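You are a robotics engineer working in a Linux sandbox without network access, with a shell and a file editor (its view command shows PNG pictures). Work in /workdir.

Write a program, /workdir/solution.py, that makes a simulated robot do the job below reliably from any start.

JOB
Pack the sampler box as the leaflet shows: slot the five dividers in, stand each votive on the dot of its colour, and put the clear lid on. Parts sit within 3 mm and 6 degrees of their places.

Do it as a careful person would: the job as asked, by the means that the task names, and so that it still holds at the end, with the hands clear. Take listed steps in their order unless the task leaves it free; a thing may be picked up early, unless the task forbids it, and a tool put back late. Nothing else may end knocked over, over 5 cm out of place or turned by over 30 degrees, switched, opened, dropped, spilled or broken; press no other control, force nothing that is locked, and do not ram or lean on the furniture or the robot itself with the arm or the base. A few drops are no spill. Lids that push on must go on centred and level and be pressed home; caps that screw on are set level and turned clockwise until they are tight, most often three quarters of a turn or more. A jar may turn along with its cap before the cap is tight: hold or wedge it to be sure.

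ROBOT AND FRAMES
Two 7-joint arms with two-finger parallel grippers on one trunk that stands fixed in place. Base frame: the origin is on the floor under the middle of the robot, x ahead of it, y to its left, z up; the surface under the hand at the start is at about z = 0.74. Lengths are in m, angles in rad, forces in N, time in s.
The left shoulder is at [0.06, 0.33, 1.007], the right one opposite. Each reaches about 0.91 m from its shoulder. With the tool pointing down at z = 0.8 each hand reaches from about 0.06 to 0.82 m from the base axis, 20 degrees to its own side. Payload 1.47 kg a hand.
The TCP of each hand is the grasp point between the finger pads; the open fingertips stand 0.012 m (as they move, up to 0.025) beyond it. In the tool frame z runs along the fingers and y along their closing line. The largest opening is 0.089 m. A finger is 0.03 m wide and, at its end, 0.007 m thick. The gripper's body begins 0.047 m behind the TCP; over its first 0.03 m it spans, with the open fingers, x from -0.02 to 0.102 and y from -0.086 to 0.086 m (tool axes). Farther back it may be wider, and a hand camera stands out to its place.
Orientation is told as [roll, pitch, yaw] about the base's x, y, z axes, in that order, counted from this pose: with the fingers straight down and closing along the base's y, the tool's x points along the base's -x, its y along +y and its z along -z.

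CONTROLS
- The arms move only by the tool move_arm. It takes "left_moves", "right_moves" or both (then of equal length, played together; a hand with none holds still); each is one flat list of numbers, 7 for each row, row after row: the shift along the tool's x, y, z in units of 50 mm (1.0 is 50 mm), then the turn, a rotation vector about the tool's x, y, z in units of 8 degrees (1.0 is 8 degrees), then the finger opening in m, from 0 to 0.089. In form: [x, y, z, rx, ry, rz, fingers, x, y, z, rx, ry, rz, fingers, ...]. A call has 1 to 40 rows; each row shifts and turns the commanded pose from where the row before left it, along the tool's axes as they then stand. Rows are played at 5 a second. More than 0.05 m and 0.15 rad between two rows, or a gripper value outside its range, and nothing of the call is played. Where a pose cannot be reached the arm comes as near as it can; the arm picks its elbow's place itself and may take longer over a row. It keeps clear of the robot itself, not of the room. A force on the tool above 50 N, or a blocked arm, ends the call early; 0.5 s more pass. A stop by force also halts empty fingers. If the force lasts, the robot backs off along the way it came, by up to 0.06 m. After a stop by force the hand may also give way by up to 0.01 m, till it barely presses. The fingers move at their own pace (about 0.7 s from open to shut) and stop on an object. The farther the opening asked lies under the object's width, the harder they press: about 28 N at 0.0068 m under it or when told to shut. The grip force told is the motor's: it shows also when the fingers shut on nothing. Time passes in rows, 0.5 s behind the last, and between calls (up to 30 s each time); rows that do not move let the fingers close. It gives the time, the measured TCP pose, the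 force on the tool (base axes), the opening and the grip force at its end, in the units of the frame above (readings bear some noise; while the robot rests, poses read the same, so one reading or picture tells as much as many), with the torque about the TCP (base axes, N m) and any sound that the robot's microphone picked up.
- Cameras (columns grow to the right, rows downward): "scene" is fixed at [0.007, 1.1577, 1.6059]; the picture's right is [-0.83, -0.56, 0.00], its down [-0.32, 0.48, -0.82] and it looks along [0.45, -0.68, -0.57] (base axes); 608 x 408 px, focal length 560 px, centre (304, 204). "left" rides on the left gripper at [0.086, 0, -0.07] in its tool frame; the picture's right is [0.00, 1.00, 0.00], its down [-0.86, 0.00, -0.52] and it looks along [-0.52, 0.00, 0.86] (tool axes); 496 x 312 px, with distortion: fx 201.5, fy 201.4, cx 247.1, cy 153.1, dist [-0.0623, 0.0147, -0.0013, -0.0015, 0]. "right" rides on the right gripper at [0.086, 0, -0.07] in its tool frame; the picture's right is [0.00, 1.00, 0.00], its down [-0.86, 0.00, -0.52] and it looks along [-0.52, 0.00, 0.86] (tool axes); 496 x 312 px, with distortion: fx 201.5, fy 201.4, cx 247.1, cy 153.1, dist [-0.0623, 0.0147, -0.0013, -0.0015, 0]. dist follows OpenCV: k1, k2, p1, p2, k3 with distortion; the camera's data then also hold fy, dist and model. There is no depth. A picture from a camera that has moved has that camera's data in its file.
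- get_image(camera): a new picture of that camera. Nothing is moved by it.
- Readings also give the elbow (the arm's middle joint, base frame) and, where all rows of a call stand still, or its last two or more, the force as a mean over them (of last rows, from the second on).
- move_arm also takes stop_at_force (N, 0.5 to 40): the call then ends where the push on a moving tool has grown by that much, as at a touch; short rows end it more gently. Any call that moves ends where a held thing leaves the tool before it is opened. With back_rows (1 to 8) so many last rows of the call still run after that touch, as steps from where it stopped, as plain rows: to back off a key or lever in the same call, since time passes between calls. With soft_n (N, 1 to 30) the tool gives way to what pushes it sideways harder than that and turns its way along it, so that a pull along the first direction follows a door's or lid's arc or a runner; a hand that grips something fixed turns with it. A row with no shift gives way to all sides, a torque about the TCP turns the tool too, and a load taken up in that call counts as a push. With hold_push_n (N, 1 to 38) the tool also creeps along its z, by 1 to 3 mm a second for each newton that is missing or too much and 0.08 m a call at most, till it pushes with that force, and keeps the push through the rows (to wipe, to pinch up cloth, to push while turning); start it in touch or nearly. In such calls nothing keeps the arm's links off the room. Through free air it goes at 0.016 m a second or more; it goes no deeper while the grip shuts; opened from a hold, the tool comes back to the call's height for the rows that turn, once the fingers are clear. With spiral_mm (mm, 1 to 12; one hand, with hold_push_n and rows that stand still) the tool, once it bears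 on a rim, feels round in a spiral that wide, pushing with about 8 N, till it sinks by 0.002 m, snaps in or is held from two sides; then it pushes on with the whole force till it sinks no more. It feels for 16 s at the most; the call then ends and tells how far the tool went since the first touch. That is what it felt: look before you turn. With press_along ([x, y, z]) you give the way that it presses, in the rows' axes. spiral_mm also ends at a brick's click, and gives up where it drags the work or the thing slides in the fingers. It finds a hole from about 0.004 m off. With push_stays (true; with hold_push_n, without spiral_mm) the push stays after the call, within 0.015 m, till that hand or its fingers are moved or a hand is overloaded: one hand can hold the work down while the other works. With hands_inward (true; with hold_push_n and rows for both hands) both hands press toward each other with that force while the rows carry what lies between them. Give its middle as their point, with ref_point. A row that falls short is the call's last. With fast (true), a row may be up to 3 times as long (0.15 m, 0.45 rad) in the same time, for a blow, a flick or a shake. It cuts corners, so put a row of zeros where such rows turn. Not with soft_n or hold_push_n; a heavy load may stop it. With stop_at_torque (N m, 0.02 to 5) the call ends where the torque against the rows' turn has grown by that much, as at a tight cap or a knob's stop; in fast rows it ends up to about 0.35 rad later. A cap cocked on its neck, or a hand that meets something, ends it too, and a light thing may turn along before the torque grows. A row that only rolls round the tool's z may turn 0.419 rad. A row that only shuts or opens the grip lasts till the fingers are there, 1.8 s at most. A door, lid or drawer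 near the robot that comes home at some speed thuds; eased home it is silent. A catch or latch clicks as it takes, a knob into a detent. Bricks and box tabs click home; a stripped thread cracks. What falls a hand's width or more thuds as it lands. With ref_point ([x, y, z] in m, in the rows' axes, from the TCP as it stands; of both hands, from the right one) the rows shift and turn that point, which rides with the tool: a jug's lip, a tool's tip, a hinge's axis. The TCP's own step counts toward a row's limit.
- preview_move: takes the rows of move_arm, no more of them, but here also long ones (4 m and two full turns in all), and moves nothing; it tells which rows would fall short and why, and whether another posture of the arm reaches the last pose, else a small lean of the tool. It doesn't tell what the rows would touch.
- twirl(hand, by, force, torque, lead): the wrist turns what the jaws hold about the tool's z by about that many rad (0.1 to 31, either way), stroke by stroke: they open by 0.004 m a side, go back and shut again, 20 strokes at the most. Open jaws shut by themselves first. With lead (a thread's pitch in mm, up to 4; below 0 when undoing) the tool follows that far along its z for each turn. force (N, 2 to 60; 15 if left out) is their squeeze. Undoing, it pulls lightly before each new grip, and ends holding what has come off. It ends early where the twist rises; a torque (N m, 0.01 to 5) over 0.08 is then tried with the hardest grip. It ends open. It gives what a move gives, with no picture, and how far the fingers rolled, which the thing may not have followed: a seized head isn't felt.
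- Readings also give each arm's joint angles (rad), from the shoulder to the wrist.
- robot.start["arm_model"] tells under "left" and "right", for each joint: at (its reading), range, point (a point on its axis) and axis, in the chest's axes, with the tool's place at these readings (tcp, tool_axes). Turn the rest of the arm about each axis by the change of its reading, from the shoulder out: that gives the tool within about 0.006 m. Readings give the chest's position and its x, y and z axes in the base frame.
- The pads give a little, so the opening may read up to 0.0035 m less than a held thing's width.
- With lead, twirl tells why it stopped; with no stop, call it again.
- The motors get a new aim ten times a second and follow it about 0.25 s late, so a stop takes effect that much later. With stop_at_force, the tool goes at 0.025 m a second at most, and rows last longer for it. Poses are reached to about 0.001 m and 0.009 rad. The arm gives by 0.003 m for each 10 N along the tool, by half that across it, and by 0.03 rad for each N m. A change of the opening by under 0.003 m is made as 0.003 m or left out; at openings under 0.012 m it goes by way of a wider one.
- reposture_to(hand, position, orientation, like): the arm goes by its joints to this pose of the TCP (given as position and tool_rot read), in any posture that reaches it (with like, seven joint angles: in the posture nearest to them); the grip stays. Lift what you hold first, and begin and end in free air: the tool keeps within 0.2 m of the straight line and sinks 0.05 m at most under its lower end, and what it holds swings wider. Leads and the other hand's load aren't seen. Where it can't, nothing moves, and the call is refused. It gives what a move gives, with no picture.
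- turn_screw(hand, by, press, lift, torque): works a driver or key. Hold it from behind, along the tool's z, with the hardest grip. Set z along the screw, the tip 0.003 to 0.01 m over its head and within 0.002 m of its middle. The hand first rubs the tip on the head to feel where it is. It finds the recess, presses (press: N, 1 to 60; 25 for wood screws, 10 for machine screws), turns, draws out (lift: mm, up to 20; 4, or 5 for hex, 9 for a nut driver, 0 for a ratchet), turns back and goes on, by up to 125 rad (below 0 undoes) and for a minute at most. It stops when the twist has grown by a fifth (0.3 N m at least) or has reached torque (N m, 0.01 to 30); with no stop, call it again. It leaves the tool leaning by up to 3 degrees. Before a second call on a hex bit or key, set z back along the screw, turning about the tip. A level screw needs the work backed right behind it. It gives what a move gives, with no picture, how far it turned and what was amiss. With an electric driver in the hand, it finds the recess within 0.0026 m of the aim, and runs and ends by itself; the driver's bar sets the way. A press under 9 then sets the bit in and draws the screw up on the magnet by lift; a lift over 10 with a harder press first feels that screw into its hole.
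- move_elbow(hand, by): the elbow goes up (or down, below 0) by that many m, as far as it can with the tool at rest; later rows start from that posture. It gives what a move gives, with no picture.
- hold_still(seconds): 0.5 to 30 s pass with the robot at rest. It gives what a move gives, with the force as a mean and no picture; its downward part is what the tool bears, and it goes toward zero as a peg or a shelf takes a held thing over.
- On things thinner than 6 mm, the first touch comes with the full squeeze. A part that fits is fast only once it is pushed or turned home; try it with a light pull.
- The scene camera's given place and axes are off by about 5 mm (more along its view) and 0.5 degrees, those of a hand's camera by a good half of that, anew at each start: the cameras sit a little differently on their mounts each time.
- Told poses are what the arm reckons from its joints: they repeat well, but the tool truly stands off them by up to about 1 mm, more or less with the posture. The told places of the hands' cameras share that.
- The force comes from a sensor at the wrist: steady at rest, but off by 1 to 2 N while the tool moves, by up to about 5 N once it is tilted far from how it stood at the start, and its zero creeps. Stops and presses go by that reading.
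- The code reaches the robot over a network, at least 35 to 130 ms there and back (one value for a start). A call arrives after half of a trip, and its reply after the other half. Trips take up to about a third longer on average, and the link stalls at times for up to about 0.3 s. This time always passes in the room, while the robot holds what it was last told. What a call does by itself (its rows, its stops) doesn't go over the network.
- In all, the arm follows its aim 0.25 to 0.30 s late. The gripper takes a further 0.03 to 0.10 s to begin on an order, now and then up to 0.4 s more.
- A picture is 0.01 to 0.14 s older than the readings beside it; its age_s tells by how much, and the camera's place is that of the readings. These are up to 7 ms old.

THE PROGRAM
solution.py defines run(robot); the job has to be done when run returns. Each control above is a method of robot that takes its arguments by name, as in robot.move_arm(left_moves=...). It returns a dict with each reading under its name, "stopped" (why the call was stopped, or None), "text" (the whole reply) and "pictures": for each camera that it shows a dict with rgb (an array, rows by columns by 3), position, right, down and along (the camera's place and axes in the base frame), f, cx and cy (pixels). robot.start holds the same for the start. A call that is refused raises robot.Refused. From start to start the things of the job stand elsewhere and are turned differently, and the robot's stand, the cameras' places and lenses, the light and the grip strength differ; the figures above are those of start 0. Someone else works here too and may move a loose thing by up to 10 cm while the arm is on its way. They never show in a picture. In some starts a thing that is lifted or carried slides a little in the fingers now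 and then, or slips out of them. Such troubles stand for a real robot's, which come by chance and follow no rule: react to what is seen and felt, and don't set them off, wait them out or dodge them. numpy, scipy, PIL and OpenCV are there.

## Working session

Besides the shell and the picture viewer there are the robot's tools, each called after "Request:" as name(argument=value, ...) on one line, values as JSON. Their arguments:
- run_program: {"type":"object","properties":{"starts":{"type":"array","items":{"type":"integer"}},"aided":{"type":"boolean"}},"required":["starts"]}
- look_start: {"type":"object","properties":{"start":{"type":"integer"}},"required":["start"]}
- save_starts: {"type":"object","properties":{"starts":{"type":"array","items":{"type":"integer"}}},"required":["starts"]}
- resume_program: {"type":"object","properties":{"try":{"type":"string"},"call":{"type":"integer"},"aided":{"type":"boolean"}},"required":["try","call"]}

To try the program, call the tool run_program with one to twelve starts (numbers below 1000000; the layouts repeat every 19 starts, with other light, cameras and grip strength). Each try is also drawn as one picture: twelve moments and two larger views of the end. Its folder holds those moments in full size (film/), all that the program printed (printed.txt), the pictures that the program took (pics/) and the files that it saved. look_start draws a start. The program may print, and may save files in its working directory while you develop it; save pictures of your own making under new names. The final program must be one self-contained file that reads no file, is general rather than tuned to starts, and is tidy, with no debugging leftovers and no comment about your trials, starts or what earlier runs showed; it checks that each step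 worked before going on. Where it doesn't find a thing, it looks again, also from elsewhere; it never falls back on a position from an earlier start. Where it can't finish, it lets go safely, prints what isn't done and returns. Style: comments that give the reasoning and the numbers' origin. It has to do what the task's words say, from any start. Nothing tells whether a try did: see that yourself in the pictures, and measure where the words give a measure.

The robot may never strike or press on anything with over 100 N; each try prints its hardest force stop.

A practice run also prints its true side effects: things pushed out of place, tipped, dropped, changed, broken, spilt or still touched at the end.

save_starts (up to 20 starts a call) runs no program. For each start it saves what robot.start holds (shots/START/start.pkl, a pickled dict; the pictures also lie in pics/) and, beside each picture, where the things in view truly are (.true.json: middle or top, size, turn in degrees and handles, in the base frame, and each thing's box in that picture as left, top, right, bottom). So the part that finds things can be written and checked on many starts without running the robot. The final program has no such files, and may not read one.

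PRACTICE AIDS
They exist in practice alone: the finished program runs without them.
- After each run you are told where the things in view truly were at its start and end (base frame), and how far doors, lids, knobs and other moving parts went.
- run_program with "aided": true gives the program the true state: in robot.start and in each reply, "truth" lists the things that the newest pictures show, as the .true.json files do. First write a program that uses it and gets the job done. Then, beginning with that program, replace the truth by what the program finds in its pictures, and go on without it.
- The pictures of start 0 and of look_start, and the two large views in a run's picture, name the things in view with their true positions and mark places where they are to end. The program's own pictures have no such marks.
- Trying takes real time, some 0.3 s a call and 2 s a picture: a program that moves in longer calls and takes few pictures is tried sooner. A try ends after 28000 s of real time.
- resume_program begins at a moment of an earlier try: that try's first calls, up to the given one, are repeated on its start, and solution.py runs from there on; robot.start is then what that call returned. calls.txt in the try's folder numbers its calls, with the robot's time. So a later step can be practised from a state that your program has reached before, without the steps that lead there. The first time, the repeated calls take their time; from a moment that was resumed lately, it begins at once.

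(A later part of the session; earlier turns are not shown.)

```bash
cd /workdir/dev; grep -n "^mount\|^check\|PRINT\|^held [a-z]*(\|^slid\|^lowered\|^plan\|^near" ../runs/048_start508/dbg.txt | cut -c1-150 | sed -n 1,90p
```

```text
14:mount left [-1.   6.1  3.4  7.3 -1.8 -6.9] (611.2 -99.1 0.0 | 0.00 0.00 98.59) sup 0.95 n 1502
60:mount right [-0.8 -2.9  3.9 -3.3  3.  -5. ] (612.4 -97.7 0.0 | 0.00 0.00 98.74) sup 0.98 n 1575
97:held (0.3 0.1 12.1 | -179.96 -9.13 -0.23) sup 0.79 n 33 rel (0.5 0.3 42.1 | -0.01 -0.03 0.30)
101:held (0.3 0.2 12.1 | -179.96 -9.14 -0.25) sup 0.74 n 31 rel (0.2 0.2 34.6 | -0.03 -0.02 -0.24)
120:held (0.3 0.1 12.0 | -179.97 -9.12 -0.19) sup 0.74 n 31 rel (0.0 1.2 42.5 | 0.08 -0.12 0.10)
124:held (0.3 0.0 12.0 | -179.98 -9.12 -0.13) sup 0.74 n 31 rel (0.1 1.1 35.4 | 0.06 -0.13 0.07)
128:held (0.3 0.1 12.0 | -179.97 -9.12 -0.17) sup 0.74 n 31 rel (0.4 0.0 35.4 | 0.08 -0.13 0.10)
147:held (1.1 -0.0 11.4 | 179.97 -9.15 0.17) sup 0.91 n 29 rel (0.5 0.5 41.9 | 0.00 0.04 -0.37)
151:held (1.0 -0.0 11.4 | 179.98 -9.15 0.13) sup 1.00 n 32 rel (-0.7 0.3 34.4 | -0.00 0.13 0.17)
155:held (1.0 -0.1 11.4 | 179.96 -9.14 0.24) sup 0.88 n 28 rel (-0.6 0.4 34.6 | 0.00 0.11 0.07)
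159:held (1.0 -0.0 11.3 | 179.98 -9.14 0.12) sup 0.91 n 29 rel (-0.6 0.2 34.6 | 0.00 0.11 0.18)
163:held (1.0 -0.0 11.3 | 179.98 -9.14 0.14) sup 0.88 n 28 rel (-0.6 0.6 34.5 | -0.21 0.04 -0.16)
167:held (1.0 -0.1 11.3 | 179.97 -9.14 0.16) sup 0.88 n 28 rel (-0.6 0.6 34.6 | -0.22 0.05 -0.20)
203:held (1.0 -0.3 11.4 | 179.96 -9.15 0.27) sup 0.78 n 25 rel (-0.6 1.3 41.3 | 0.17 -0.39 -0.42)
207:held (1.1 -0.2 11.4 | 179.98 -9.15 0.14) sup 0.84 n 27 rel (-0.0 0.3 35.5 | 0.04 0.08 0.20)
235:PRINT slot in divider 5: the right arm: stopped in row 6 (right hand): the held thing left the tool; the commanded pose is now the measured one
275:held (1.0 0.1 12.3 | -179.96 -9.16 -0.24) sup 0.97 n 31 rel (-0.3 -0.0 42.2 | -0.16 -0.07 0.00)
279:held (1.0 0.2 12.2 | -179.95 -9.16 -0.31) sup 0.97 n 31 rel (-0.2 0.1 34.8 | -0.15 -0.07 0.07)
300:plan left blue(742.0 151.8 772.8 | 0.00 0.00 1.00)! hold blue(2.6 0.0 30.4 | -0.17 0.00 -0.98) gap 8.8
308:near blue(742.0 151.8 772.8 | 0.00 0.00 1.00) rise 0.2
319:held blue(-2.2 0.5 30.6 | -0.18 -0.00 -0.98) sup 1.00 n 30
322:lowered (0.4 -0.2 -0.4 | 0.03 0.19 -0.06) [-0.6, -0.6, 1.2]
328:plan left blue(743.2 220.4 770.8 | -0.00 0.00 1.00)! hold blue(0.0 0.0 30.6 | 0.00 0.00 -1.00) gap 12.0
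334:near blue(742.0 218.9 772.3 | -0.00 0.00 1.00) rise 0.7
344:held blue(-1.5 0.7 30.9 | -0.00 0.00 -1.00) sup 0.82 n 23
347:lowered (0.3 -0.4 -0.6 | 0.06 0.20 0.14) [-0.4, -0.7, 1.0]
355:plan right blue(371.7 28.3 764.4 | 0.00 0.00 1.00)! hold blue(0.0 0.0 32.6 | 0.00 0.00 -1.00) gap 12.0
360:near blue(373.0 28.7 763.7 | -0.00 0.00 1.00) rise 1.3
369:held blue(-0.5 0.2 32.4 | -0.00 -0.00 -1.00) sup 0.96 n 27
374:held blue(-0.5 0.2 32.4 | -0.00 -0.00 -1.00) sup 0.96 n 27
379:lowered (0.4 -0.2 -0.6 | -0.15 0.02 0.14) [0.0, 0.1, 0.3]
384:check 0 blue(-77.8 -52.5 772.0 | 0.00 0.00 1.00) sup 0.70 n 28 off 0.5
404:plan left green(608.1 153.1 771.6 | 0.00 -0.00 1.00)! hold green(-7.4 0.0 35.9 | 0.34 0.00 -0.94) gap 12.0
414:near green(608.1 152.2 772.1 | 0.00 -0.00 1.00) rise 0.9
423:held green(-8.6 0.4 35.3 | 0.34 0.01 -0.94) sup 0.84 n 26
428:held green(-8.6 0.4 35.3 | 0.34 0.00 -0.94) sup 0.87 n 27
433:lowered (0.3 1.1 -0.0 | 0.06 0.22 -0.00) [-0.3, -0.4, 0.3]
438:check 1 green(-28.5 -51.8 772.0 | 0.00 0.00 1.00) sup 0.80 n 32 off 2.5
440:plan right green(666.4 -119.6 772.0 | 0.00 0.00 1.00)! hold green(0.0 0.0 32.6 | 0.00 0.00 -1.00) gap 5.9
444:near green(666.4 -119.6 772.0 | 0.00 0.00 1.00) rise 0.0
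453:held green(0.6 0.5 32.4 | -0.00 -0.00 -1.00) sup 0.93 n 26
458:held green(0.5 0.4 32.4 | -0.00 -0.00 -1.00) sup 0.93 n 26
463:lowered (-0.0 -0.8 -0.7 | -0.05 0.01 0.14) [0.0, 0.1, 0.3]
468:check 1 green(-25.7 -51.9 772.0 | 0.00 0.00 1.00) sup 0.75 n 30 off 0.3
475:plan left yellow(675.6 85.0 773.7 | 0.00 0.00 1.00)! hold yellow(-3.4 0.0 34.8 | 0.17 0.00 -0.98) gap 7.3
483:near yellow(676.3 84.3 775.0 | 0.00 0.00 1.00) rise -2.0
492:held yellow(-4.8 0.6 33.8 | 0.17 0.00 -0.99) sup 0.97 n 30
497:held yellow(-4.7 0.6 33.7 | 0.17 0.00 -0.99) sup 0.90 n 28
502:lowered (0.7 0.1 -0.7 | -0.04 0.15 -0.16) [-0.2, -0.7, 0.6]
507:check 2 yellow(23.3 -52.4 772.0 | 0.00 0.00 1.00) sup 0.80 n 32 off 2.7
508:plan left yellow(658.8 -68.6 772.0 | 0.00 0.00 1.00)! hold yellow(-3.4 0.0 34.8 | 0.17 0.00 -0.98) gap 6.1
512:near yellow(659.2 -70.4 776.0 | 0.00 0.00 1.00) rise -4.0
521:held yellow(-4.9 0.6 34.2 | 0.18 -0.00 -0.98) sup 0.63 n 19
522:slid yellow(-6.0 0.7 36.6 | 0.18 0.00 -0.98) sup 0.97 n 31
527:held yellow(-4.5 1.0 34.2 | 0.18 0.00 -0.98) sup 0.66 n 21
532:lowered (1.8 0.3 -4.4 | 0.08 0.36 -0.18) [-0.3, -0.7, 0.4]
537:check 2 yellow(25.1 -52.3 772.0 | 0.00 0.00 1.00) sup 0.68 n 27 off 0.9
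538:plan left red(801.3 157.9 773.7 | -0.00 -0.00 1.00)! hold red(-7.4 0.0 35.9 | 0.34 0.00 -0.94) gap 12.0
544:near red(801.2 157.6 773.2 | 0.00 0.00 1.00) rise -0.2
553:held red(-9.2 0.6 35.2 | 0.34 0.00 -0.94) sup 0.74 n 23
558:held red(-9.3 0.6 35.2 | 0.34 0.00 -0.94) sup 0.77 n 24
563:lowered (1.0 0.3 -0.3 | -0.03 0.15 -0.19) [-0.3, -0.4, 0.4]
568:check 3 red(75.3 -51.9 772.0 | 0.00 0.00 1.00) sup 0.97 n 39 off 2.7
569:plan left red(650.7 -17.0 772.0 | 0.00 0.00 1.00)! hold red(0.0 0.0 32.6 | 0.00 0.00 -1.00) gap 5.9
574:near red(650.7 -17.0 772.0 | 0.00 0.00 1.00) rise 0.0
583:held red(-2.2 0.4 31.7 | -0.00 0.00 -1.00) sup 0.86 n 24
588:held red(-2.3 0.3 31.7 | -0.00 0.00 -1.00) sup 0.75 n 21
593:lowered (0.4 -0.1 -0.5 | -0.07 0.04 -0.15) [-0.3, -0.5, 0.4]
598:check 3 red(75.6 -52.2 772.0 | 0.00 0.00 1.00) sup 0.75 n 30 off 2.4
599:plan left red(651.4 -16.8 772.0 | 0.00 0.00 1.00)! hold red(0.0 0.0 32.6 | 0.00 0.00 -1.00) gap 5.9
604:near red(651.4 -16.8 772.0 | 0.00 0.00 1.00) rise 0.0
613:held red(-3.4 -0.0 32.5 | -0.00 0.00 -1.00) sup 0.69 n 20
618:held red(-3.5 -0.0 32.4 | -0.00 0.00 -1.00) sup 0.72 n 21
623:lowered (0.1 -0.1 0.4 | 0.03 0.06 0.23) [-0.4, -0.3, 0.7]
628:check 3 red(75.3 -52.9 772.0 | 0.00 0.00 1.00) sup 0.78 n 31 off 2.8
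629:plan left red(651.9 -17.0 772.0 | 0.00 0.00 1.00)! hold red(0.0 0.0 32.6 | 0.00 0.00 -1.00) gap 5.9
634:near red(651.9 -17.0 772.0 | 0.00 0.00 1.00) rise 0.0
643:held red(-2.7 0.6 32.2 | -0.00 0.00 -1.00) sup 0.79 n 23
648:held red(-2.8 0.0 32.3 | -0.00 0.00 -1.00) sup 0.76 n 22
653:lowered (0.4 0.1 -0.5 | 0.04 0.05 -0.11) [-0.1, -0.5, 0.3]
658:check 3 red(75.6 -53.0 772.0 | 0.00 0.00 1.00) sup 0.78 n 31 off 2.6
659:plan left red(651.9 -17.0 772.0 | 0.00 0.00 1.00)! hold red(0.0 0.0 32.6 | 0.00 0.00 -1.00) gap 5.9
664:near red(651.9 -17.0 772.0 | 0.00 0.00 1.00) rise 0.0
673:held red(-2.8 0.4 32.1 | -0.00 0.00 -1.00) sup 0.83 n 24
678:held red(-2.6 0.5 32.0 | -0.00 0.00 -1.00) sup 0.79 n 23
683:lowered (0.4 -0.2 -0.7 | 0.05 0.24 -0.11) [0.0, -0.5, 0.6]
688:check 3 red(75.9 -52.9 772.0 | 0.00 0.00 1.00) sup 0.75 n 30 off 2.3
689:plan left red(651.6 -16.6 772.0 | 0.00 0.00 1.00)! hold red(0.0 0.0 32.6 | 0.00 0.00 -1.00) gap 5.9
695:PRINT stand votive 4 (red) on its dot: the votive is no longer where it was
697:plan left red(675.9 220.8 770.7 | 0.00 0.00 1.00)! hold red(0.0 0.0 32.6 | 0.00 0.00 -1.00) gap 7.5
```

```bash
cd /workdir/dev; wc -l parts/*; cat parts/60_scene.py
```

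```text
   224 parts/10_head.py
   249 parts/20_view.py
   222 parts/30_box.py
   178 parts/40_votive.py
   129 parts/45_lid.py
   258 parts/50_arm.py
   367 parts/60_scene.py
   633 parts/70_job.py
  2260 total
# ------------------------------------------------------------ what is where: the scene
# Where to aim a wide view (x, y, twist) when something is sought. Together they cover
# the table from two or three sides; the first three show where the votives are laid out.
STATIONS = {"left": [(0.62, 0.22, 1.57), (0.62, 0.33, 0.0), (0.62, 0.40, -1.57), (0.42, 0.25, 0.0),
                     (0.45, 0.05, 1.0), (0.80, 0.50, 0.0), (0.45, 0.55, -1.0)],
            "right": [(0.58, -0.03, 1.57), (0.62, -0.27, -1.57), (0.62, -0.30, 0.0), (0.42, -0.15, 0.0),
                      (0.62, -0.30, 1.57), (0.45, -0.30, 0.0)]}
WHOLE_TABLE = ([0.22, -0.62], [1.0, 0.76])


class Scene:
    """Keeps track of the things on the table, and moves the arms about among them."""

    def __init__(self, robot):
        self.left, self.right = self.arms = [Arm(robot, side, self.lane) for side in ("left", "right")]
        self.working = None       # the arm that is not parked
        self.box = self.lid = self.leaflet = None
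        self.dividers = []        # (pose, length) of those not yet in the box
        self.votives = []         # those not yet on their dots
        self.bare = []            # places where the table's own top has been seen
        self.slotted = set()
        self.closed = False
        self.filled = {}          # cell index: its votive, in the box's frame

    @property
    def carrier(self):
        return next((arm for arm in self.arms if arm.load), None)

    @property
    def lid_in_hand(self):
        return bool(self.carrier and self.carrier.load.haze)

    # ---- getting about
    def obstacles(self, but=None):
        if isinstance(but, Votive):       # a look may have renewed the list since
            but = self.votive_near(but.colour, but.middle, 0.02)
        clouds = [votive.cloud() for votive in self.votives + self.packed() if votive is not but]
        clouds += [block_cloud(pose, [-length / 2, -0.002, -DIVIDER_HIGH], [length / 2, 0.002, 0.0])
                   for pose, length in self.dividers if pose is not but]
        if self.box:
            clouds.append(block_cloud(self.box, [*-BASE_HALF, TABLE], [*BASE_HALF, RIM]))
        if self.lid and self.lid is not but and not self.lid_in_hand:
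            clouds.append(block_cloud(self.lid, [*-BASE_HALF, -LID_HIGH], [*BASE_HALF, 0.0]))
        if self.leaflet:
            clouds.append(leaflet_cloud(self.leaflet))
        return np.concatenate([np.zeros((0, 3)), *clouds])

    def packed(self):
        return [votive.moved(self.box) for votive in self.filled.values()]

    def parking_y(self, arm):
        """The right hand stays 0.33 m from the box's middle, so that the left has room at every cell."""
        return 0.58 if arm is self.left else min(self.box.p[1] if self.box else 0.0, 0.0) - 0.33

    def parking(self, arm):
        """The right arm parks with its upper arm upright, which keeps the elbow off the wall."""
        x, twist = (0.28, -0.8) if arm is self.left else (0.50, 0.0)
        return arm.posed([x, self.parking_y(arm), 1.02], twist)

    def lane(self, arm):
        """A hand, which reaches 0.104 m from its axis, keeps off the parked one and the wall.

        The wall stands 0.62 m from where the box is laid out; 0.1 m are allowed for a moved box.
        """
        if arm is self.left:
            return self.parking_y(self.right) + 0.22, np.inf
        return min(self.box.p[1] - 0.41 if self.box else 0.0, -0.35), self.parking_y(self.left) - 0.22

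    def park(self, arm):
        goal = self.parking(arm)
        with contextlib.suppress(FellShort):
            self.travel(arm, goal)
        arm.reposture(goal)

    def use(self, arm):
        """Only one arm is over the table at a time."""
        other = self.right if arm is self.left else self.left
        if other is self.working or abs(other.aim.p[1]) < abs(self.parking_y(other)) - 0.01:
            self.park(other)
        elif abs(arm.joints[2]) > 0.9 and not arm.load:       # the elbow has drifted
            self.park(arm)
        self.working = arm
        return arm

    def turning_place(self, arm, pose):
        """Where the hand may turn and go across: well short of the leaflet, and upright.

        A leaning tool would fold the arm on the way, so it is first swung in under the wrist.
        """
        upright = arm.lifted(arm.posed(pose.p - WRIST_BACK * pose.R[:, 2] * [1, 1, 0], arm.twist(pose)))
        if pose.R[2, 2] > -0.85 and arm.reaches(upright):
            pose = upright
        limit = self.leaflet.p[0] - 0.12 if self.leaflet else np.inf
        return pose.shifted([min(limit - pose.p[0], 0.0), 0, 0])

    def travel(self, arm, goal):
        """Up, across and down to the goal."""
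        across, turning = (goal.p - arm.aim.p)[:2], arm.aim.step_to(goal)[3:]
        if np.linalg.norm(across) < 0.015 and np.linalg.norm(turning) < 0.15:
            return arm.move(goal)
        ends = [arm.lifted(arm.aim), arm.lifted(goal)]
        arm.move(ends[0], *(self.turning_place(arm, pose) for pose in ends), ends[1], goal)

    def view_of(self, arm, target, distance, twist):
        """A picture of the target from about this side, or None if the arm can't get there."""
        if not arm.load:
            arm.opening = WIDE_OPEN
        room = Room(self.obstacles(), BOARD, arm.opening)
        for change in (0.0, 0.4, -0.4, 0.8, -0.8):
            pose = arm.viewpoint(np.array(target, float), distance, twist + change)
            if pose and room.gap(arm.lifted(pose)) >= Room.PLENTY:
                with contextlib.suppress(FellShort):      # a picture from nearby does as well
                    self.travel(self.use(arm), arm.lifted(pose))
                return arm.look(LID_HAZE * self.closed)
        return None

    def nearer_arms(self, point):
        return sorted(self.arms, key=lambda arm: np.linalg.norm(point - arm.shoulder))

    def close_views(self, target, distance, twists):
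        """Pictures of the target from these sides, one at a time."""
        arms = self.nearer_arms(target)
        arm = self.working if self.working and self.working.reaches(self.working.posed(target)) else arms[0]
        return filter(None, (self.view_of(arm, target, distance, twist) for twist in twists))

    def wide_views(self, arms):
        """Pictures from all stations of these arms, one at a time."""
        for arm in arms:
            yield from filter(None, (self.view_of(arm, [x, y, TABLE], 0.37, twist)
                                     for x, y, twist in STATIONS[arm.side]))

    # ---- the box
    def calibrate(self, arm):
        """Find the empty box, and measure the camera's mount on it from four sides."""
        views = list(itertools.islice(self.wide_views([arm]), 1))
        self.box = next(map(search_box, views), None) or self.box or self.seek_box()
        for twist, distance in ((2.0, 0.24), (0.7, 0.26), (-0.7, 0.20), (-1.9, 0.24)):
            views += filter(None, [self.view_of(arm, self.box @ (FLOOR * UP), distance, twist)])
        for guess in filter(None, map(search_box, views[::-1])):
            mount, box, fit = fit_mount(views, TOLD_MOUNT, guess)
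            D('mount', arm.side, np.round(fit.x[3:] * 1e3, 1), P(box), F(fit))
            if fit.support > 0.85 and len(views) > 3:
                arm.mount, self.box = mount, box
                self.leaflet = self.leaflet or find_leaflet(views)
                return
        self.box = None
        raise Trouble("the pictures of the box don't agree")

    def see_box(self, view, hidden=(), guess=None):
        """Measure the box in this view, which the hulls hidden partly cover. True if it shows."""
        guess = guess or self.box
        cover = [votive.hull() for votive in self.votives] + [*hidden]
        box, fit = fit_box(view.without(cover), guess, self.filled, self.slotted)
        D('box', P(box), F(fit))
        if fit.support < 0.6 or fit.count < 25:
            return False
        self.box = box
        return True

    def seek_box(self):
        for view in self.wide_views([self.working] + [arm for arm in self.arms if arm is not self.working]):
            box = search_box(view, self.filled)
            if box and self.box and abs(wrap(box.yaw - self.box.yaw)) > np.pi / 2 and not self.filled:
                box = box @ Pose(R=turn_z(np.pi))
            if box and self.see_box(view, guess=box):
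                return self.box
        raise Trouble("the box is nowhere to be seen")

    def find_box(self, view, hidden=()):
        """Measure the box, which may have been moved since it was last seen."""
        before = self.box
        if not self.see_box(view, hidden):
            box = search_box(view.without(hidden), self.filled)
            if box and abs(wrap(box.yaw - before.yaw)) > np.pi / 2:
                box = box @ Pose(R=turn_z(np.pi))
            if not (box and self.see_box(view, hidden, box)):
                self.seek_box()
                raise Trouble("the box had to be sought")
        if np.linalg.norm(self.box.p - before.p) > 0.008:
            raise Trouble("the box has been moved")

    def in_box(self, point, margin=0.0):
        return self.box and np.all(np.abs(self.box.inverse() @ point)[:2] < BASE_HALF + margin)

    # ---- the dividers and the lid
    def loose_dividers(self, view, near):
        """The hints of standing dividers in this view, but for those that are slotted in."""
        slots = [slot_pose(self.box, index).inverse() for index in self.slotted]
        return [(pose, length) for pose, length in search_dividers(view, near)
                if not (self.in_box(pose.p) and any(abs((slot @ pose.p)[1]) < 0.008 for slot in slots))]

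    def note_dividers(self, near):
        """One picture along the rack's slots tells the dividers' places, one across them their heights."""
        views = list(self.close_views(near, 0.28, (-1.57, 0.0)))
        self.dividers = []
        for view in views:
            for hint, length in self.loose_dividers(view, near):
                pose, fit = fit_standing_divider(views, view.camera.p, hint, length)
                D('divider', length, P(pose), F(fit))
                known = any(abs((old.inverse() @ pose.p)[1]) < 0.004 for old, _ in self.dividers)
                if fit.support > 0.75 and not known:
                    self.dividers.append((pose, length))

    def find_divider(self, length):
        """A standing loose divider of this length, or None.

        First comes one that is stuck in the box, then one that stands higher than the
        others, then the farthest from the lid.
        """
        search = self.wide_views([self.right, self.left])
        while not any(size == length for _, size in self.dividers):
            wide = next(search, None)
            if wide is None:
                return None
            if hints := self.loose_dividers(wide, wide.on_level(wide.centre, BOARD)):
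                self.note_dividers(np.median([pose.p for pose, _ in hints], axis=0))
        return min((pose for pose, size in self.dividers if size == length),
                   key=lambda pose: (not self.in_box(pose.p), pose.p[0] - 20 * pose.p[2]))

    def side_views(self, divider, distance, apart):
        """Pictures of a divider: one from square across it, one from this angle farther round."""
        across = wrap(self.working.twist(Pose(divider.p, divider.R @ TOOL_DOWN)) + np.pi / 2, np.pi)
        return self.close_views(divider.p, distance, (across, across - np.sign(across) * apart))

    def find_fallen_divider(self, length):
        standing = [divider_hull(*item) for item in self.dividers]
        for wide in self.wide_views([self.right, self.left]):
            for strip, seen in face_hints(wide, Chart(*WHOLE_TABLE, 0.002), BOARD + RAIL_HIGH):
                if not (self.is_free_place(strip.p) or self.in_box(strip.p)):
                    continue
                views = [view.without(standing) for view in self.side_views(strip, 0.25, 2.4)]
                divider, fit = fit_fallen_divider(views or [wide], strip, seen, length)
                D('fallen', P(strip), round(seen, 3), P(divider), F(fit))
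                if fit.support > 0.8 and fit.count > 60:          # one picture has 56 points
                    return divider
        raise Trouble("no divider of the next length is to be seen")

    def measure_lid(self, head):
        """Look at the knob from two sides, and from more if the lid's outline is not clear."""
        looks = []
        for view in self.close_views(head - HEAD_HEIGHT * UP, 0.21, (-1.3, 1.3, 0.0, -2.2)):
            looks.append((view, knob_hints(view, Chart(head - 0.13, head + 0.13, 0.002), head[2])[:3]))
            views, hints = zip(*looks[-2:])
            points = [point for point, miss in (crossing(views, pair) for pair in itertools.product(*hints))
                      if len(views) == 2 and miss < 0.006 and 0.05 < point[2] - TABLE < 0.16]
            # A lid that has fallen may lie askew on the rack or on the box.
            for most_tilt, point in itertools.product((0.0, np.radians(24)), points[:2]):
                lid, fit = search_lid(views, point, most_tilt)
                D('lid', P(lid), F(fit))
                if fit.support > 0.5:
                    return lid
        return None

    def find_lid(self):
        def hints():
            if self.lid:
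                yield self.lid @ (HEAD_HEIGHT * UP)
            for view in self.wide_views([self.right, self.left]):
                places = knob_hints(view, Chart(*WHOLE_TABLE, 0.002), BOARD + LID_HIGH + HEAD_HEIGHT)
                yield from [place for place in places if self.is_free_place(place)][:2]

        self.lid = next(filter(None, map(self.measure_lid, hints())), None)
        if not self.lid:
            raise Trouble("the lid is nowhere to be seen")

    # ---- the votives
    def is_free_place(self, point):
        """Neither in the box nor on the leaflet, both of which bear coloured prints."""
        behind, across, _ = self.leaflet.inverse() @ point if self.leaflet else (-1, 0, 0)
        return not self.in_box(point) and not (behind > 0.01 and abs(across) < LEAFLET_WIDE / 2)

    def note_votives(self, view, chart, missing=None):
        """Bring the list of loose votives up to date in the part of the table that is charted.

        A votive of the missing colour may have fallen, so weaker signs of it are followed up.
        """
        def may_be_loose(hint):
            if hint.colour == missing and self.in_box(hint.middle):
                return not nearest_votive(self.packed(), missing, hint.middle, 0.03)
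            return self.is_free_place(hint.middle)

        hints = list(filter(may_be_loose, votive_hints(view, chart, missing == "white")))
        kept = []
        for votive in self.votives + hints:
            if any(np.linalg.norm((votive.middle - other.middle)[:2]) < 0.028 for other in kept):
                continue
            clear = in_front(view, votive, self.votives + hints + self.packed())
            if not chart.holds(votive.middle) or np.mean(clear.sees(clear.project(votive.hull()))) < 0.6:
                kept.append(votive)
                continue
            hinted = nearest_votive(hints, votive.colour, votive.middle, 0.02)
            fitted, fit = fit_votive([clear], votive, STANDING if votive.upright else KNOWN_TILT)
            fitted.sure = (fit.support > 0.72 and np.linalg.norm(view.camera.p - fitted.middle) < 0.28
                           and not colour_spills(clear, fitted))
            D('votive', V(fitted), F(fit), 'hinted' * bool(hinted), 'old' * (votive in self.votives))
            if fit.support > 0.55 and (fitted.sure or not votive.sure):
                kept.append(fitted)
            elif hinted or fit.support > 0.55:
                votive.sure &= fit.support > 0.4
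                kept.append(votive)
        self.votives = kept

    def votive_near(self, colour, place, within):
        return nearest_votive(self.votives, colour, place, within)

    def inspect(self, votive):
        """Look closely at a votive; if it doesn't stand, from more sides. None if it is none."""
        views = []
        for view in self.close_views(votive.middle, 0.19, (0.0, -1.2, 1.2)):
            self.note_votives(view, Chart(votive.middle - 0.14, votive.middle + 0.14, 0.0025))
            votive = self.votive_near(votive.colour, votive.middle, 0.03) or votive
            if votive.sure and votive.upright:
                return votive
            views.append(in_front(view, votive, self.votives + self.packed()))
        self.votives = [other for other in self.votives if other is not votive]
        if views:
            votive, fit = fit_any_votive(views, votive)
            D('inspected', V(votive), F(fit))
            if fit.support > 0.55:
                votive.sure = True        # a toppled votive may have given more than one hint
                self.votives = [other for other in self.votives
                                if np.linalg.norm(other.middle - votive.middle) > 0.028] + [votive]
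                return votive
        return None

    def find_votive(self, colour, goal):
        """A votive of this colour that has been seen closely; the one nearest to the goal."""
        search = ((view, missing) for missing in (None, colour) for view in self.wide_views(self.arms))
        for _ in range(60):
            votive = self.votive_near(colour, goal, np.inf)
            if votive and votive.sure:
                return votive
            if votive:
                self.inspect(votive)
                continue
            view, missing = next(search, (None, None))
            if view is None:
                break
            self.note_votives(view, Chart(*WHOLE_TABLE, 0.0025), missing)
        raise Trouble(f"no {colour} votive is to be seen")

    def bare_spots(self, arm, y=0.14, length=0.0):
        """Places on the bare table before the box and the boards, bare for this length along y."""
        middle = np.array([0.40, y, TABLE])
        view = self.view_of(arm, middle, 0.33, 0.0)
        if view is None:
            return []
        chart = Chart(middle - [0.09, 0.2, 0], middle + [0.15, 0.26, 0], 0.0025)
        self.note_votives(view, chart)
        pixels = view.project(chart.points(TABLE))
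        grey = view.sees(pixels) & (view.sample(view.saturation, pixels) < 0.2)
        grey &= view.sample(view.value, pixels) > 0.2
        room = ndimage.distance_transform_edt(np.pad(grey, 1))[1:-1, 1:-1] * chart.step
        room = ndimage.minimum_filter1d(room, round(length / chart.step) + 1)
        spots = chart.points(TABLE)[::12, ::12][room[::12, ::12] > 0.04]
        cloud = self.obstacles()[:, :2]
        gaps = [np.hypot(*np.maximum(np.abs(cloud - spot[:2]) - [0, length / 2], 0).T).min(initial=0.1)
                for spot in spots]
        order = np.argsort([0.2 * np.linalg.norm(spot - middle) - gap for spot, gap in zip(spots, gaps)])
        chosen = []
        for i in order:
            if gaps[i] > 0.045 and all(np.linalg.norm(spots[i] - other) > 0.055 for other in chosen):
                chosen.append(spots[i])
        self.bare += chosen
        return chosen[:8]
```

```bash
cd /workdir/dev; sed -n 1,420p parts/70_job.py
```

```text
# ------------------------------------------------------------------------- the job
# A packed votive stands 22 mm above the dividers, so the fingers may cover 17 mm of it.
BOX_REACH = 0.017
# Between packed votives the fingers have room to open by 3 mm a side only.
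NARROW, ROOMY = 2 * VOTIVE_RADIUS + 0.006, 2 * VOTIVE_RADIUS + 0.012
# A toppled votive is held 5 mm nearer to the tips, which keeps leaning fingers off the table.
TIP_HOLD = 0.005
EDGE_OPENING = DIVIDER_HIGH + 0.008        # for taking a fallen divider by its edges
FACE_WIDTHS, EDGE_WIDTHS = (0.0012, 0.005), (0.02, DIVIDER_HIGH + 0.004)      # as the fingers read them
MEETING = (0.42, 0.0, 0.90)       # where the hands meet: between the arms, over the bare table
HELD_DIVIDER = [0.001, 0.0003, 1e-6, 0.003, 0.01]         # its play between the pads: y, z, three turns
SLOTTED_DIVIDER = [0.001, 0.0004, 0.002, 1e-6, 0.02, 0.003]       # and in its grooves: x as well
MOST_TRIES = 12                   # for one step; a toppled votive takes three without any trouble
MOST_TROUBLES = 3                 # with one grip
LEAST_GAP = 0.0018                # the arm reaches a pose to about 1 mm

# The giver's pose at the fallen divider; the taker's and the divider's where the hands meet.
Handover = collections.namedtuple("Handover", "giver grasp taker pinch_at meeting")


def pinch(tilt, depth):
    """The place and the axis, in the tool's frame, of something round held between the pads.

    The pads' middle lies on the axis, depth under the top. The thing is tilted about
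    the closing line; above 0 the camera is on the upper side.
    """
    axis = np.array([np.sin(tilt), 0.0, -np.cos(tilt)])
    return PADS + depth * axis, axis


def pinch_depth(tilt, reach):
    """The depth for pinch at which the fingers' lowest corner is reach under the top."""
    return reach - 0.009 * np.cos(tilt) - 0.015 * abs(np.sin(tilt))


def votive_hold(colour, tilt, depth, beyond=0.0):
    """A pinched votive in the tool's frame, its axis this far beyond the pads' middle."""
    top, axis = pinch(tilt, depth)
    return Votive(colour, top - axis * VOTIVE_HIGH / 2 + beyond * unit(UP - axis * axis[2]), axis)


def divider_hold():
    """A divider held by its faces, in the middle.

    Tilted by 9 degrees, the camera stands 10 mm short of a short divider's end and sees
    it as one sharp edge; of a long one it sees a notch from above.
    """
    top, axis = pinch(0.16, pinch_depth(0.16, 0.015))
    return Pose(top, axes_along(axis, (1.0, 0.0, 0.0)))


def divider_load(length, hold, widths=FACE_WIDTHS):
    return Load(hold, divider_hull(hold, length), widths)


def way_out(tool):
    """The direction nearest to straight up in which the open fingers pass what is between them."""
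    return unit(UP - tool.R[:, 1] * tool.R[2, 1])


class Job(Scene):
    """The steps. Each may be begun anew after a Trouble, with or without a load in the hand."""

    def __init__(self, robot):
        super().__init__(robot)
        self.places = []          # how the votive in hand may be set down on the table, as Votives
        self.surveyed = False
        self.lid_home = None      # where the lid was first taken
        self.reviewed = False     # whether all votives have been measured since the box was last touched

    # ---- taking and letting go
    def close_on(self, arm, grasp, load, slack=0.003):
        """From just over the grasp: go down to within slack of it, shut the fingers, check the width."""
        arm.feel(grasp, 5)
        short_by = arm.pose.inverse() @ grasp.p
        if np.linalg.norm(short_by) > slack:
            raise Trouble("the fingers met something on the way down")
        opening = arm.opening
        if not load.widths[0] < arm.grip(0.0) < load.widths[1]:
            arm.grip(opening)
            raise Trouble("the fingers did not find the part")
        load.hold = load.hold.shifted(short_by * [1, 0, 1])       # the fingers centre it along y
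        arm.load, load.taken_at = load, arm.aim

    def take(self, arm, grasp, load, clear_at, slack=0.003):
        out = way_out(grasp)
        arm.move(grasp.shifted(out * clear_at))
        self.close_on(arm, grasp, load, slack)
        arm.move(grasp.shifted(out * (clear_at + 0.015)), step=0.012)
        arm.check_load()

    def let_go(self, arm, opening, rise):
        arm.grip(opening)
        arm.load = None
        arm.move(arm.aim.shifted(way_out(arm.aim) * rise), step=0.02)

    def put_back(self):
        """Set the load down where it was taken."""
        arm = self.use(self.carrier)
        load, out = arm.load, way_out(arm.load.taken_at)
        self.travel(arm, load.taken_at.shifted(0.045 * out))
        arm.feel(load.taken_at.shifted(-0.003 * out), 4)
        self.let_go(arm, load.widths[1] + 0.004, 0.06)

    def recover(self):
        """See whether the load is still there, and back out upward."""
        arm = self.working
        if arm.load and arm.grip(0.0) < arm.load.widths[0]:
            if self.lid_in_hand:      # what has slipped out is first sought under the hand
                self.lid = (arm.pose @ arm.load.hold).at_height(BOARD + LID_HIGH)
            elif isinstance(arm.load.hold, Votive):
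                colour, place = arm.load.hold.colour, np.r_[arm.pose.p[:2], BOARD + VOTIVE_HIGH / 2]
                if not self.votive_near(colour, place, 0.04):
                    self.votives.append(Votive(colour, place))
            else:
                self.dividers = []
            arm.load = None
            D('LOST', P(arm.pose))
        if arm.load:
            arm.load.troubles += 1
        out = way_out(arm.aim)
        arm.move(arm.aim.shifted(out * (arm.lifted(arm.aim).p[2] - arm.aim.p[2]) / out[2]), step=0.015)

    # ---- the dividers
    def take_divider(self, divider, length):
        load = divider_load(length, divider_hold())

        def grasp_at(pose):
            return min((pose @ Pose(R=turn_z(half)) @ load.hold.inverse() for half in (0, np.pi)),
                       key=lambda tool: abs(arm.twist(tool) + 0.3))

        arm = self.use(self.nearer_arms(divider.p)[0])
        arm.opening = 0.007       # leaves 2 mm to the divider, and as much to the lid beside the rack
        self.travel(arm, grasp_at(divider).shifted(0.05 * UP) @ Pose([(length - SHORT) / 2, 0.0, 0.0]))
        self.dividers = [item for item in self.dividers if item[0] is not divider]
        divider, fit = measure_divider(arm.look(), divider, length, [0.003, 0.003, 1e-4, 1e-6, 1e-6, 0.03])
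        D('rack', P(divider), F(fit))
        if fit.support < 0.6:     # bare ground supports less than half of a divider's edges
            self.dividers = []
            raise Trouble("the divider is no longer where it was")
        self.take(arm, grasp_at(divider), load, 0.045, 0.005)     # a fallen one may lie beside it

    def plan_handover(self, divider, length):
        """How to take this fallen divider by its edges and hand it over: a Handover.

        The hands form a V, each leaning by 45 degrees from its own side. They are 65 mm
        apart along the divider, which leaves 25 mm between their bodies.
        """
        room = Room(self.obstacles(), 0.0, EDGE_OPENING)          # the tips may touch the ground
        along, hold = divider.R[:, 0], divider_hold()
        down, plans = -unit(UP - along * along[2]), []
        for (giver, taker), x, camera, yaw in itertools.product(
                itertools.permutations(self.arms), np.linspace(-1, 1, 26) * (length / 2 - 0.006),
                (-1, 1), (0.0, -0.8, 0.8)):
            middle = divider @ [x, 0.0, -DIVIDER_HIGH / 2]
            depth = np.max((divider_hull(divider, length) - middle) @ down) + 0.003
            grasp = Pose(middle + (depth - tip_reach(EDGE_OPENING)) * down, axes_along(down, camera * along))
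            side = np.sign(giver.shoulder[1])
            meeting = Pose(MEETING, turn_z(yaw) @ axes_along(unit(np.array([0, -side, 1])), (side, 0, 0)))
            off_middle = np.sign(x) * min(abs(x) - 0.065, 0.0)
            pinch_at = taker.handier(meeting @ Pose([off_middle, 0, 0]), hold) @ hold.inverse()
            offer = meeting @ divider.inverse() @ grasp
            if giver.reaches(grasp) and giver.reaches(offer) and taker.reaches(pinch_at):
                gap = room.gap(grasp)
                if gap > -0.003:      # the blocks round the fingers' links are that generous
                    merit = min(gap, 0.005) - 0.02 * abs(abs(x) - 0.065) - 0.002 * abs(yaw)
                    plans.append((merit, Handover(giver, grasp, taker, pinch_at, meeting)))
        if not plans:
            raise Trouble("the fallen divider can't be taken where it lies")
        return max(plans, key=lambda plan: plan[0])[1]

    def stand_divider(self, length):
        """A flat divider's faces can't be pinched, so one hand holds it up for the other."""
        self.find_lid()           # it stands close to the rack
        divider = self.find_fallen_divider(length)
        giver, grasp, taker, pinch_at, meeting = self.plan_handover(divider, length)
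        D('handover', giver.side, P(grasp), P(meeting), P(pinch_at))
        by_edges = divider_load(length, grasp.inverse() @ divider, EDGE_WIDTHS)
        by_faces = divider_load(length, pinch_at.inverse() @ meeting)
        by_edges.troubles = by_faces.troubles = MOST_TROUBLES     # neither grip will do for the box
        places = (taker.handier(flat_pose(*spot[:2], np.pi / 2, TABLE + DIVIDER_HIGH), by_faces.hold)
                  for spot in self.bare_spots(giver, -0.05, length - 0.04))
        place = next((place for place in places if taker.reaches(place @ by_faces.hold.inverse())), None)
        if not place:
            raise Trouble("there is no place to stand the divider")
        self.use(giver).opening = EDGE_OPENING
        self.travel(giver, grasp.shifted(0.06 * UP))
        self.take(giver, grasp, by_edges, 0.04, 0.0055)
        offer = meeting @ by_edges.hold.inverse()
        # It is carried level, since its far end would dip if the hand leaned while it turns.
        self.travel(giver, Pose(offer.p, turn_between(offer.R[:, 2], -UP) @ offer.R))
        giver.move(offer)
        giver.check_load()
        self.working, taker.opening = taker, 0.02
        self.travel(taker, pinch_at.shifted(0.04 * way_out(pinch_at)))
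        self.close_on(taker, pinch_at, by_faces)
        by_faces.taken_at = place @ by_faces.hold.inverse()
        self.dividers.append((place, length))
        self.working = giver
        self.let_go(giver, EDGE_OPENING + 0.01, 0.06)
        self.put_back()

    def insert_divider(self, index):
        arm, length = self.use(self.carrier), SLOTS[index][2]
        hold = arm.load.hold

        def slot():
            return arm.handier(slot_pose(self.box, index), hold)

        self.travel(arm, (slot() @ hold.inverse()).shifted(UP * (DIVIDER_HIGH + 0.014)))
        for look in range(6):
            arm.check_load()
            view = arm.look()
            # A long divider shows only a notch, which tells its place less surely than the
            # rack's picture did; it is gone by after a jam.
            if length == SHORT or arm.load.troubles:
                held, _ = measure_divider(view, view.tool @ arm.load.hold, length, [0.001, *HELD_DIVIDER])
            else:
                held, _ = fit_divider([view], view.tool @ arm.load.hold, length, [1e-6, *HELD_DIVIDER])
            hold = view.tool.inverse() @ held
            self.find_box(view, [divider_hull(held, length)])
            ends = slot().inverse() @ (held @ np.array([[-length / 2, 0, 0], [length / 2, 0, 0]]))
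            D('held', P(hold), F(_), 'rel', P(slot().inverse() @ held))
            # The grooves' funnels catch 1.3 mm to either side, and less lengthwise.
            if look and abs(ends[:, 0].mean()) < 0.0006 and np.abs(ends[:, 1]).max() < 0.0009:
                break
            arm.move((slot() @ hold.inverse()).shifted(UP * (DIVIDER_HIGH + 0.007)))
        seat = slot() @ hold.inverse()
        for _ in range(2):        # a funnel that has to nudge the box ends the first push
            touched = arm.feel(arm.aim.at_height(seat.p[2] - 0.006), 6, 0.003) or arm.force[2] > 3
            arm.check_load()
            proud = arm.pose.p[2] - seat.p[2]
            D('inserted', P(slot().inverse() @ arm.pose @ hold), arm.reading[arm.side + '_force'], arm.reading[arm.side + '_wrist_torque'])
            if proud < 0.020:
                break
        if 0.008 < proud < 0.020:     # with one end caught it has tipped in the fingers: take it anew
            arm.load.troubles += MOST_TROUBLES
        if not touched or proud > 0.008:
            raise Trouble("the divider did not go home")
        self.let_go(arm, 0.016, 0.05)

    def check_divider(self, index):
        """Seen from the side, a divider that stands proud or askew misses its model."""
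        length = SLOTS[index][2]
        pose = slot = slot_pose(self.box, index)
        for view in self.side_views(slot, 0.2, 1.0):
            self.find_box(view, [divider_hull(slot, length)])
            slot = slot_pose(self.box, index)
            pose, fit = max((fit_divider([view], slot.shifted(rise * UP), length, SLOTTED_DIVIDER)
                             for rise in (0.0, 0.006)), key=lambda pair: pair[1].count)
            D('seat', P(slot.inverse() @ pose), F(fit))
            if fit.support > 0.6 and np.linalg.norm(pose.p - slot.p) < 0.0025:
                self.slotted.add(index)
                return
        self.dividers.append((pose, length))
        raise Trouble("the divider does not sit in its slot")

    def slot_divider(self, index):
        length = SLOTS[index][2]
        if not self.carrier:
            divider = self.find_divider(length)
            if not divider:
                return self.stand_divider(length)
            self.take_divider(divider, length)
        self.insert_divider(index)
        self.check_divider(index)

    # ---- the votives
    def best_pose(self, arm, hold, votive, room):
        """(gap, pose): the roomiest pose in reach at which the held votive is this one."""
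        best, in_tool = (-np.inf, -np.inf, None), hold.frame.inverse()
        for spin in np.radians(np.arange(0, 360, 3)):
            tool = votive.frame @ Pose(R=turn_z(spin)) @ in_tool
            if tool.R[2, 2] > -0.3 or abs(tool.R[2, 1]) > 0.5:
                continue
            if arm.reaches(tool) and arm.reaches(tool.shifted(0.085 * way_out(tool))):
                gap = room.gap(tool)
                turning = np.linalg.norm(arm.aim.step_to(tool)[3:]) + abs(arm.twist(tool))
                merit = min(gap, 0.007) - 0.0002 * turning - 0.004 * abs(tool.R[2, 1])
                best = max(best, (merit, gap, tool), key=lambda item: item[0])
        return best[1:]

    def on_dot(self, index):
        return Votive(CELLS[index][1], cell_point(self.box, index, FLOOR + VOTIVE_HIGH / 2))

    def opening_for(self, votive):
        return NARROW if self.in_box(votive.middle) else ROOMY

    def room_at(self, votive, opening, taken=None):
        """The boards are not mapped, so only a place that was seen bare counts as lower than they."""
        bare = any(np.linalg.norm((votive.middle - spot)[:2]) < 0.015 for spot in self.bare)
        return Room(self.obstacles(but=taken or votive), TABLE if bare else BOARD, opening)

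    def set_down_poses(self, arm, hold, places, taken=None, least_gap=0.004):
        """(votive, tool) for those places at which there is room, once the votive taken is gone."""
        for place in places:
            gap, tool = self.best_pose(arm, hold, place, self.room_at(place, ROOMY, taken))
            if gap > least_gap:
                yield Votive(hold.colour, place.middle, place.axis), tool

    def note_places(self, arm, taken=None):
        """A votive may stand on any bare spot. It may lie there only so that it can be stood later.

        For that it is taken with a lean of 35 degrees, which brings the fingers' sides to 5 mm
        from the table, and is stood with one of 55, which keeps the gripper above the box's rim.
        """
        spots = self.bare_spots(arm)
        standing = [Votive(None, spot + VOTIVE_HIGH / 2 * UP) for spot in spots]
        lying = [Votive(None, spot + FOOT_RADIUS * UP, axis) for spot in spots for axis in ring(12)]
        hold = votive_hold(None, np.radians(55), 0.012, TIP_HOLD)
        self.places = standing + [
            place for arm in self.arms if next(self.set_down_poses(arm, hold, standing, taken), None)
            for place, _ in self.set_down_poses(arm, hold, lying, taken)]

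    def plan_direct(self, votive, index):
        """(arm, hold) for a grasp that also fits in the cell, or None."""
        at_start = self.room_at(votive, self.opening_for(votive))
        in_box = Room(self.obstacles(but=votive), BOARD, NARROW)
        plans = []
        for tilt, arm in itertools.product(np.radians([0, 10, 20, -10]), self.arms):
            hold = votive_hold(votive.colour, tilt, pinch_depth(tilt, BOX_REACH))
            gap = self.best_pose(arm, hold, votive, at_start)[0]
            if gap > LEAST_GAP:
                gap = min(gap, self.best_pose(arm, hold, self.on_dot(index), in_box)[0])
            if gap > LEAST_GAP:   # room comes first, then a plain grasp, then keeping to one arm
                merit = min(gap, 0.0035) - 0.002 * abs(tilt) + 0.0006 * (arm is self.working)
                plans.append((merit, arm, hold))
        return max(plans, key=lambda plan: plan[0])[1:] if plans else None

    def plan_aside(self, votive):
        """(arm, hold) for a grasp with which the votive can be stood, or else laid, on the table."""
        at_start = self.room_at(votive, self.opening_for(votive))
        plans = []
        depths = [0.010] if votive.upright else [0.022, 0.012, 0.034, 0.043]
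        for arm, tilt, depth in itertools.product(self.arms, np.radians(np.r_[-40:150:10, 55]), depths):
            hold = votive_hold(votive.colour, tilt, depth, 0.0 if votive.upright else TIP_HOLD)
            gap = self.best_pose(arm, hold, votive, at_start)[0]
            if gap > LEAST_GAP:   # the left arm has no wall beside it
                plans.append((min(gap, 0.006) - 0.002 * abs(tilt) + 0.002 * (arm is self.left), arm, hold))
        plans.sort(key=lambda plan: -plan[0])
        if plans and not self.places:
            self.note_places(self.nearer_arms(votive.middle)[0], votive)
        for upright, (_, arm, hold) in itertools.product((True, False), plans):
            places = [place for place in self.places if place.upright == upright]
            if next(self.set_down_poses(arm, hold, places, votive), None):
                return arm, hold
        return None

    def choose_votive(self, index):
        """(votive, arm, hold): a votive for this cell, or else one that stands in its way."""
        colour = CELLS[index][1]
        first = self.find_votive(colour, self.on_dot(index).middle)
        apart = {votive: np.linalg.norm(votive.middle - first.middle) for votive in self.votives}
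        wanted = [votive for votive in apart if votive.colour == colour or apart[votive] < 0.12]
        for seen in sorted(wanted, key=lambda votive: (votive.colour != colour, apart[votive])):
            votive = self.votive_near(seen.colour, seen.middle, 0.02)     # each look renews the list
            if votive and not votive.sure:
                votive = self.inspect(votive)
            if not votive:
                continue
            plan = self.plan_direct(votive, index) if votive.colour == colour else None
            if plan := plan or self.plan_aside(votive):
                return votive, *plan
        raise Trouble(f"the {colour} votive can't be taken where it is")

    def take_votive(self, index):
        self.places = []
        votive, arm, hold = self.choose_votive(index)
        self.use(arm).opening = self.opening_for(votive)
        gap, grasp = self.best_pose(arm, hold, votive, self.room_at(votive, arm.opening))
        D('plan', arm.side, V(votive), 'hold', V(hold), 'gap %.1f' % (gap * 1e3))
        if not grasp:
            raise Trouble("the votive is out of reach")
        self.travel(arm, grasp.shifted(0.085 * way_out(grasp)))
        view = arm.look()
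        self.note_votives(view, Chart(votive.middle - 0.14, votive.middle + 0.14, 0.0025))
        votive = self.votive_near(votive.colour, votive.middle, 0.008)
        if not (votive and votive.sure):
            raise Trouble("the votive is no longer where it was")
        votive.sure = False       # if the grasp fails, it has to be looked at anew
        seen = votive
        # One picture tells the height to about 2 mm, which is enough to tell what it stands on.
        rise = min([FLOOR] if self.in_box(votive.middle) else [TABLE, BOARD],
                   key=lambda z: abs(z - votive.foot[2])) - votive.foot[2]
        D('near', V(votive), 'rise %.1f' % (rise * 1e3))
        if votive.upright and abs(rise) < 0.003:
            clear = in_front(view, votive, self.votives + self.packed())
            fitted, _ = fit_votive([clear], votive.shifted(rise * UP), KNOWN_LEVEL, 0.003)
            votive = Votive(votive.colour, fitted.middle)
        gap, grasp = self.best_pose(arm, hold, votive, self.room_at(seen, arm.opening))
        if gap < LEAST_GAP / 2:
            raise Trouble("there is no longer room round the votive")
        self.travel(arm, grasp.shifted(0.085 * way_out(grasp)))
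        self.take(arm, grasp, Load(hold, hold.hull(), (0.031, 0.041)), 0.045)
        self.votives.remove(seen)

    def see_held_votive(self, arm):
        """A picture, and the votive in the tool's frame. Its depth hardly shows in the picture."""
        arm.check_load()
        view = arm.look()
        as_taken = arm.load.hold.moved(view.tool)
        held, fit = fit_votive([view], as_taken, KNOWN_LEVEL, 0.005)
        D('held', V(held.moved(view.tool.inverse())), F(fit))
        if fit.support < 0.65:    # it may have slid or turned between the pads
            slid, better = fit_votive([view], as_taken, [0.004, 0.004, 0.003, 0.15, 0.15], 0.008)
            D('slid', V(slid.moved(view.tool.inverse())), F(better))
            if better.support > max(fit.support + 0.2, 0.5):
                held = slid
            elif fit.support < 0.4:
                turned, better = fit_any_votive([view], as_taken)
                D('turned', V(turned.moved(view.tool.inverse())), F(better))
                held = turned if better.support > 0.75 else as_taken
        return view, held.moved(view.tool.inverse())

    def lower(self, arm, tool):
        """Set the load down, with the tool at about this pose."""
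        arm.feel(tool.shifted(-0.004 * UP), 4)
        arm.check_load()
        D('lowered', P(tool.inverse() @ arm.pose), arm.reading[arm.side + '_force'])
        if arm.pose.p[2] - tool.p[2] > 0.012:
```

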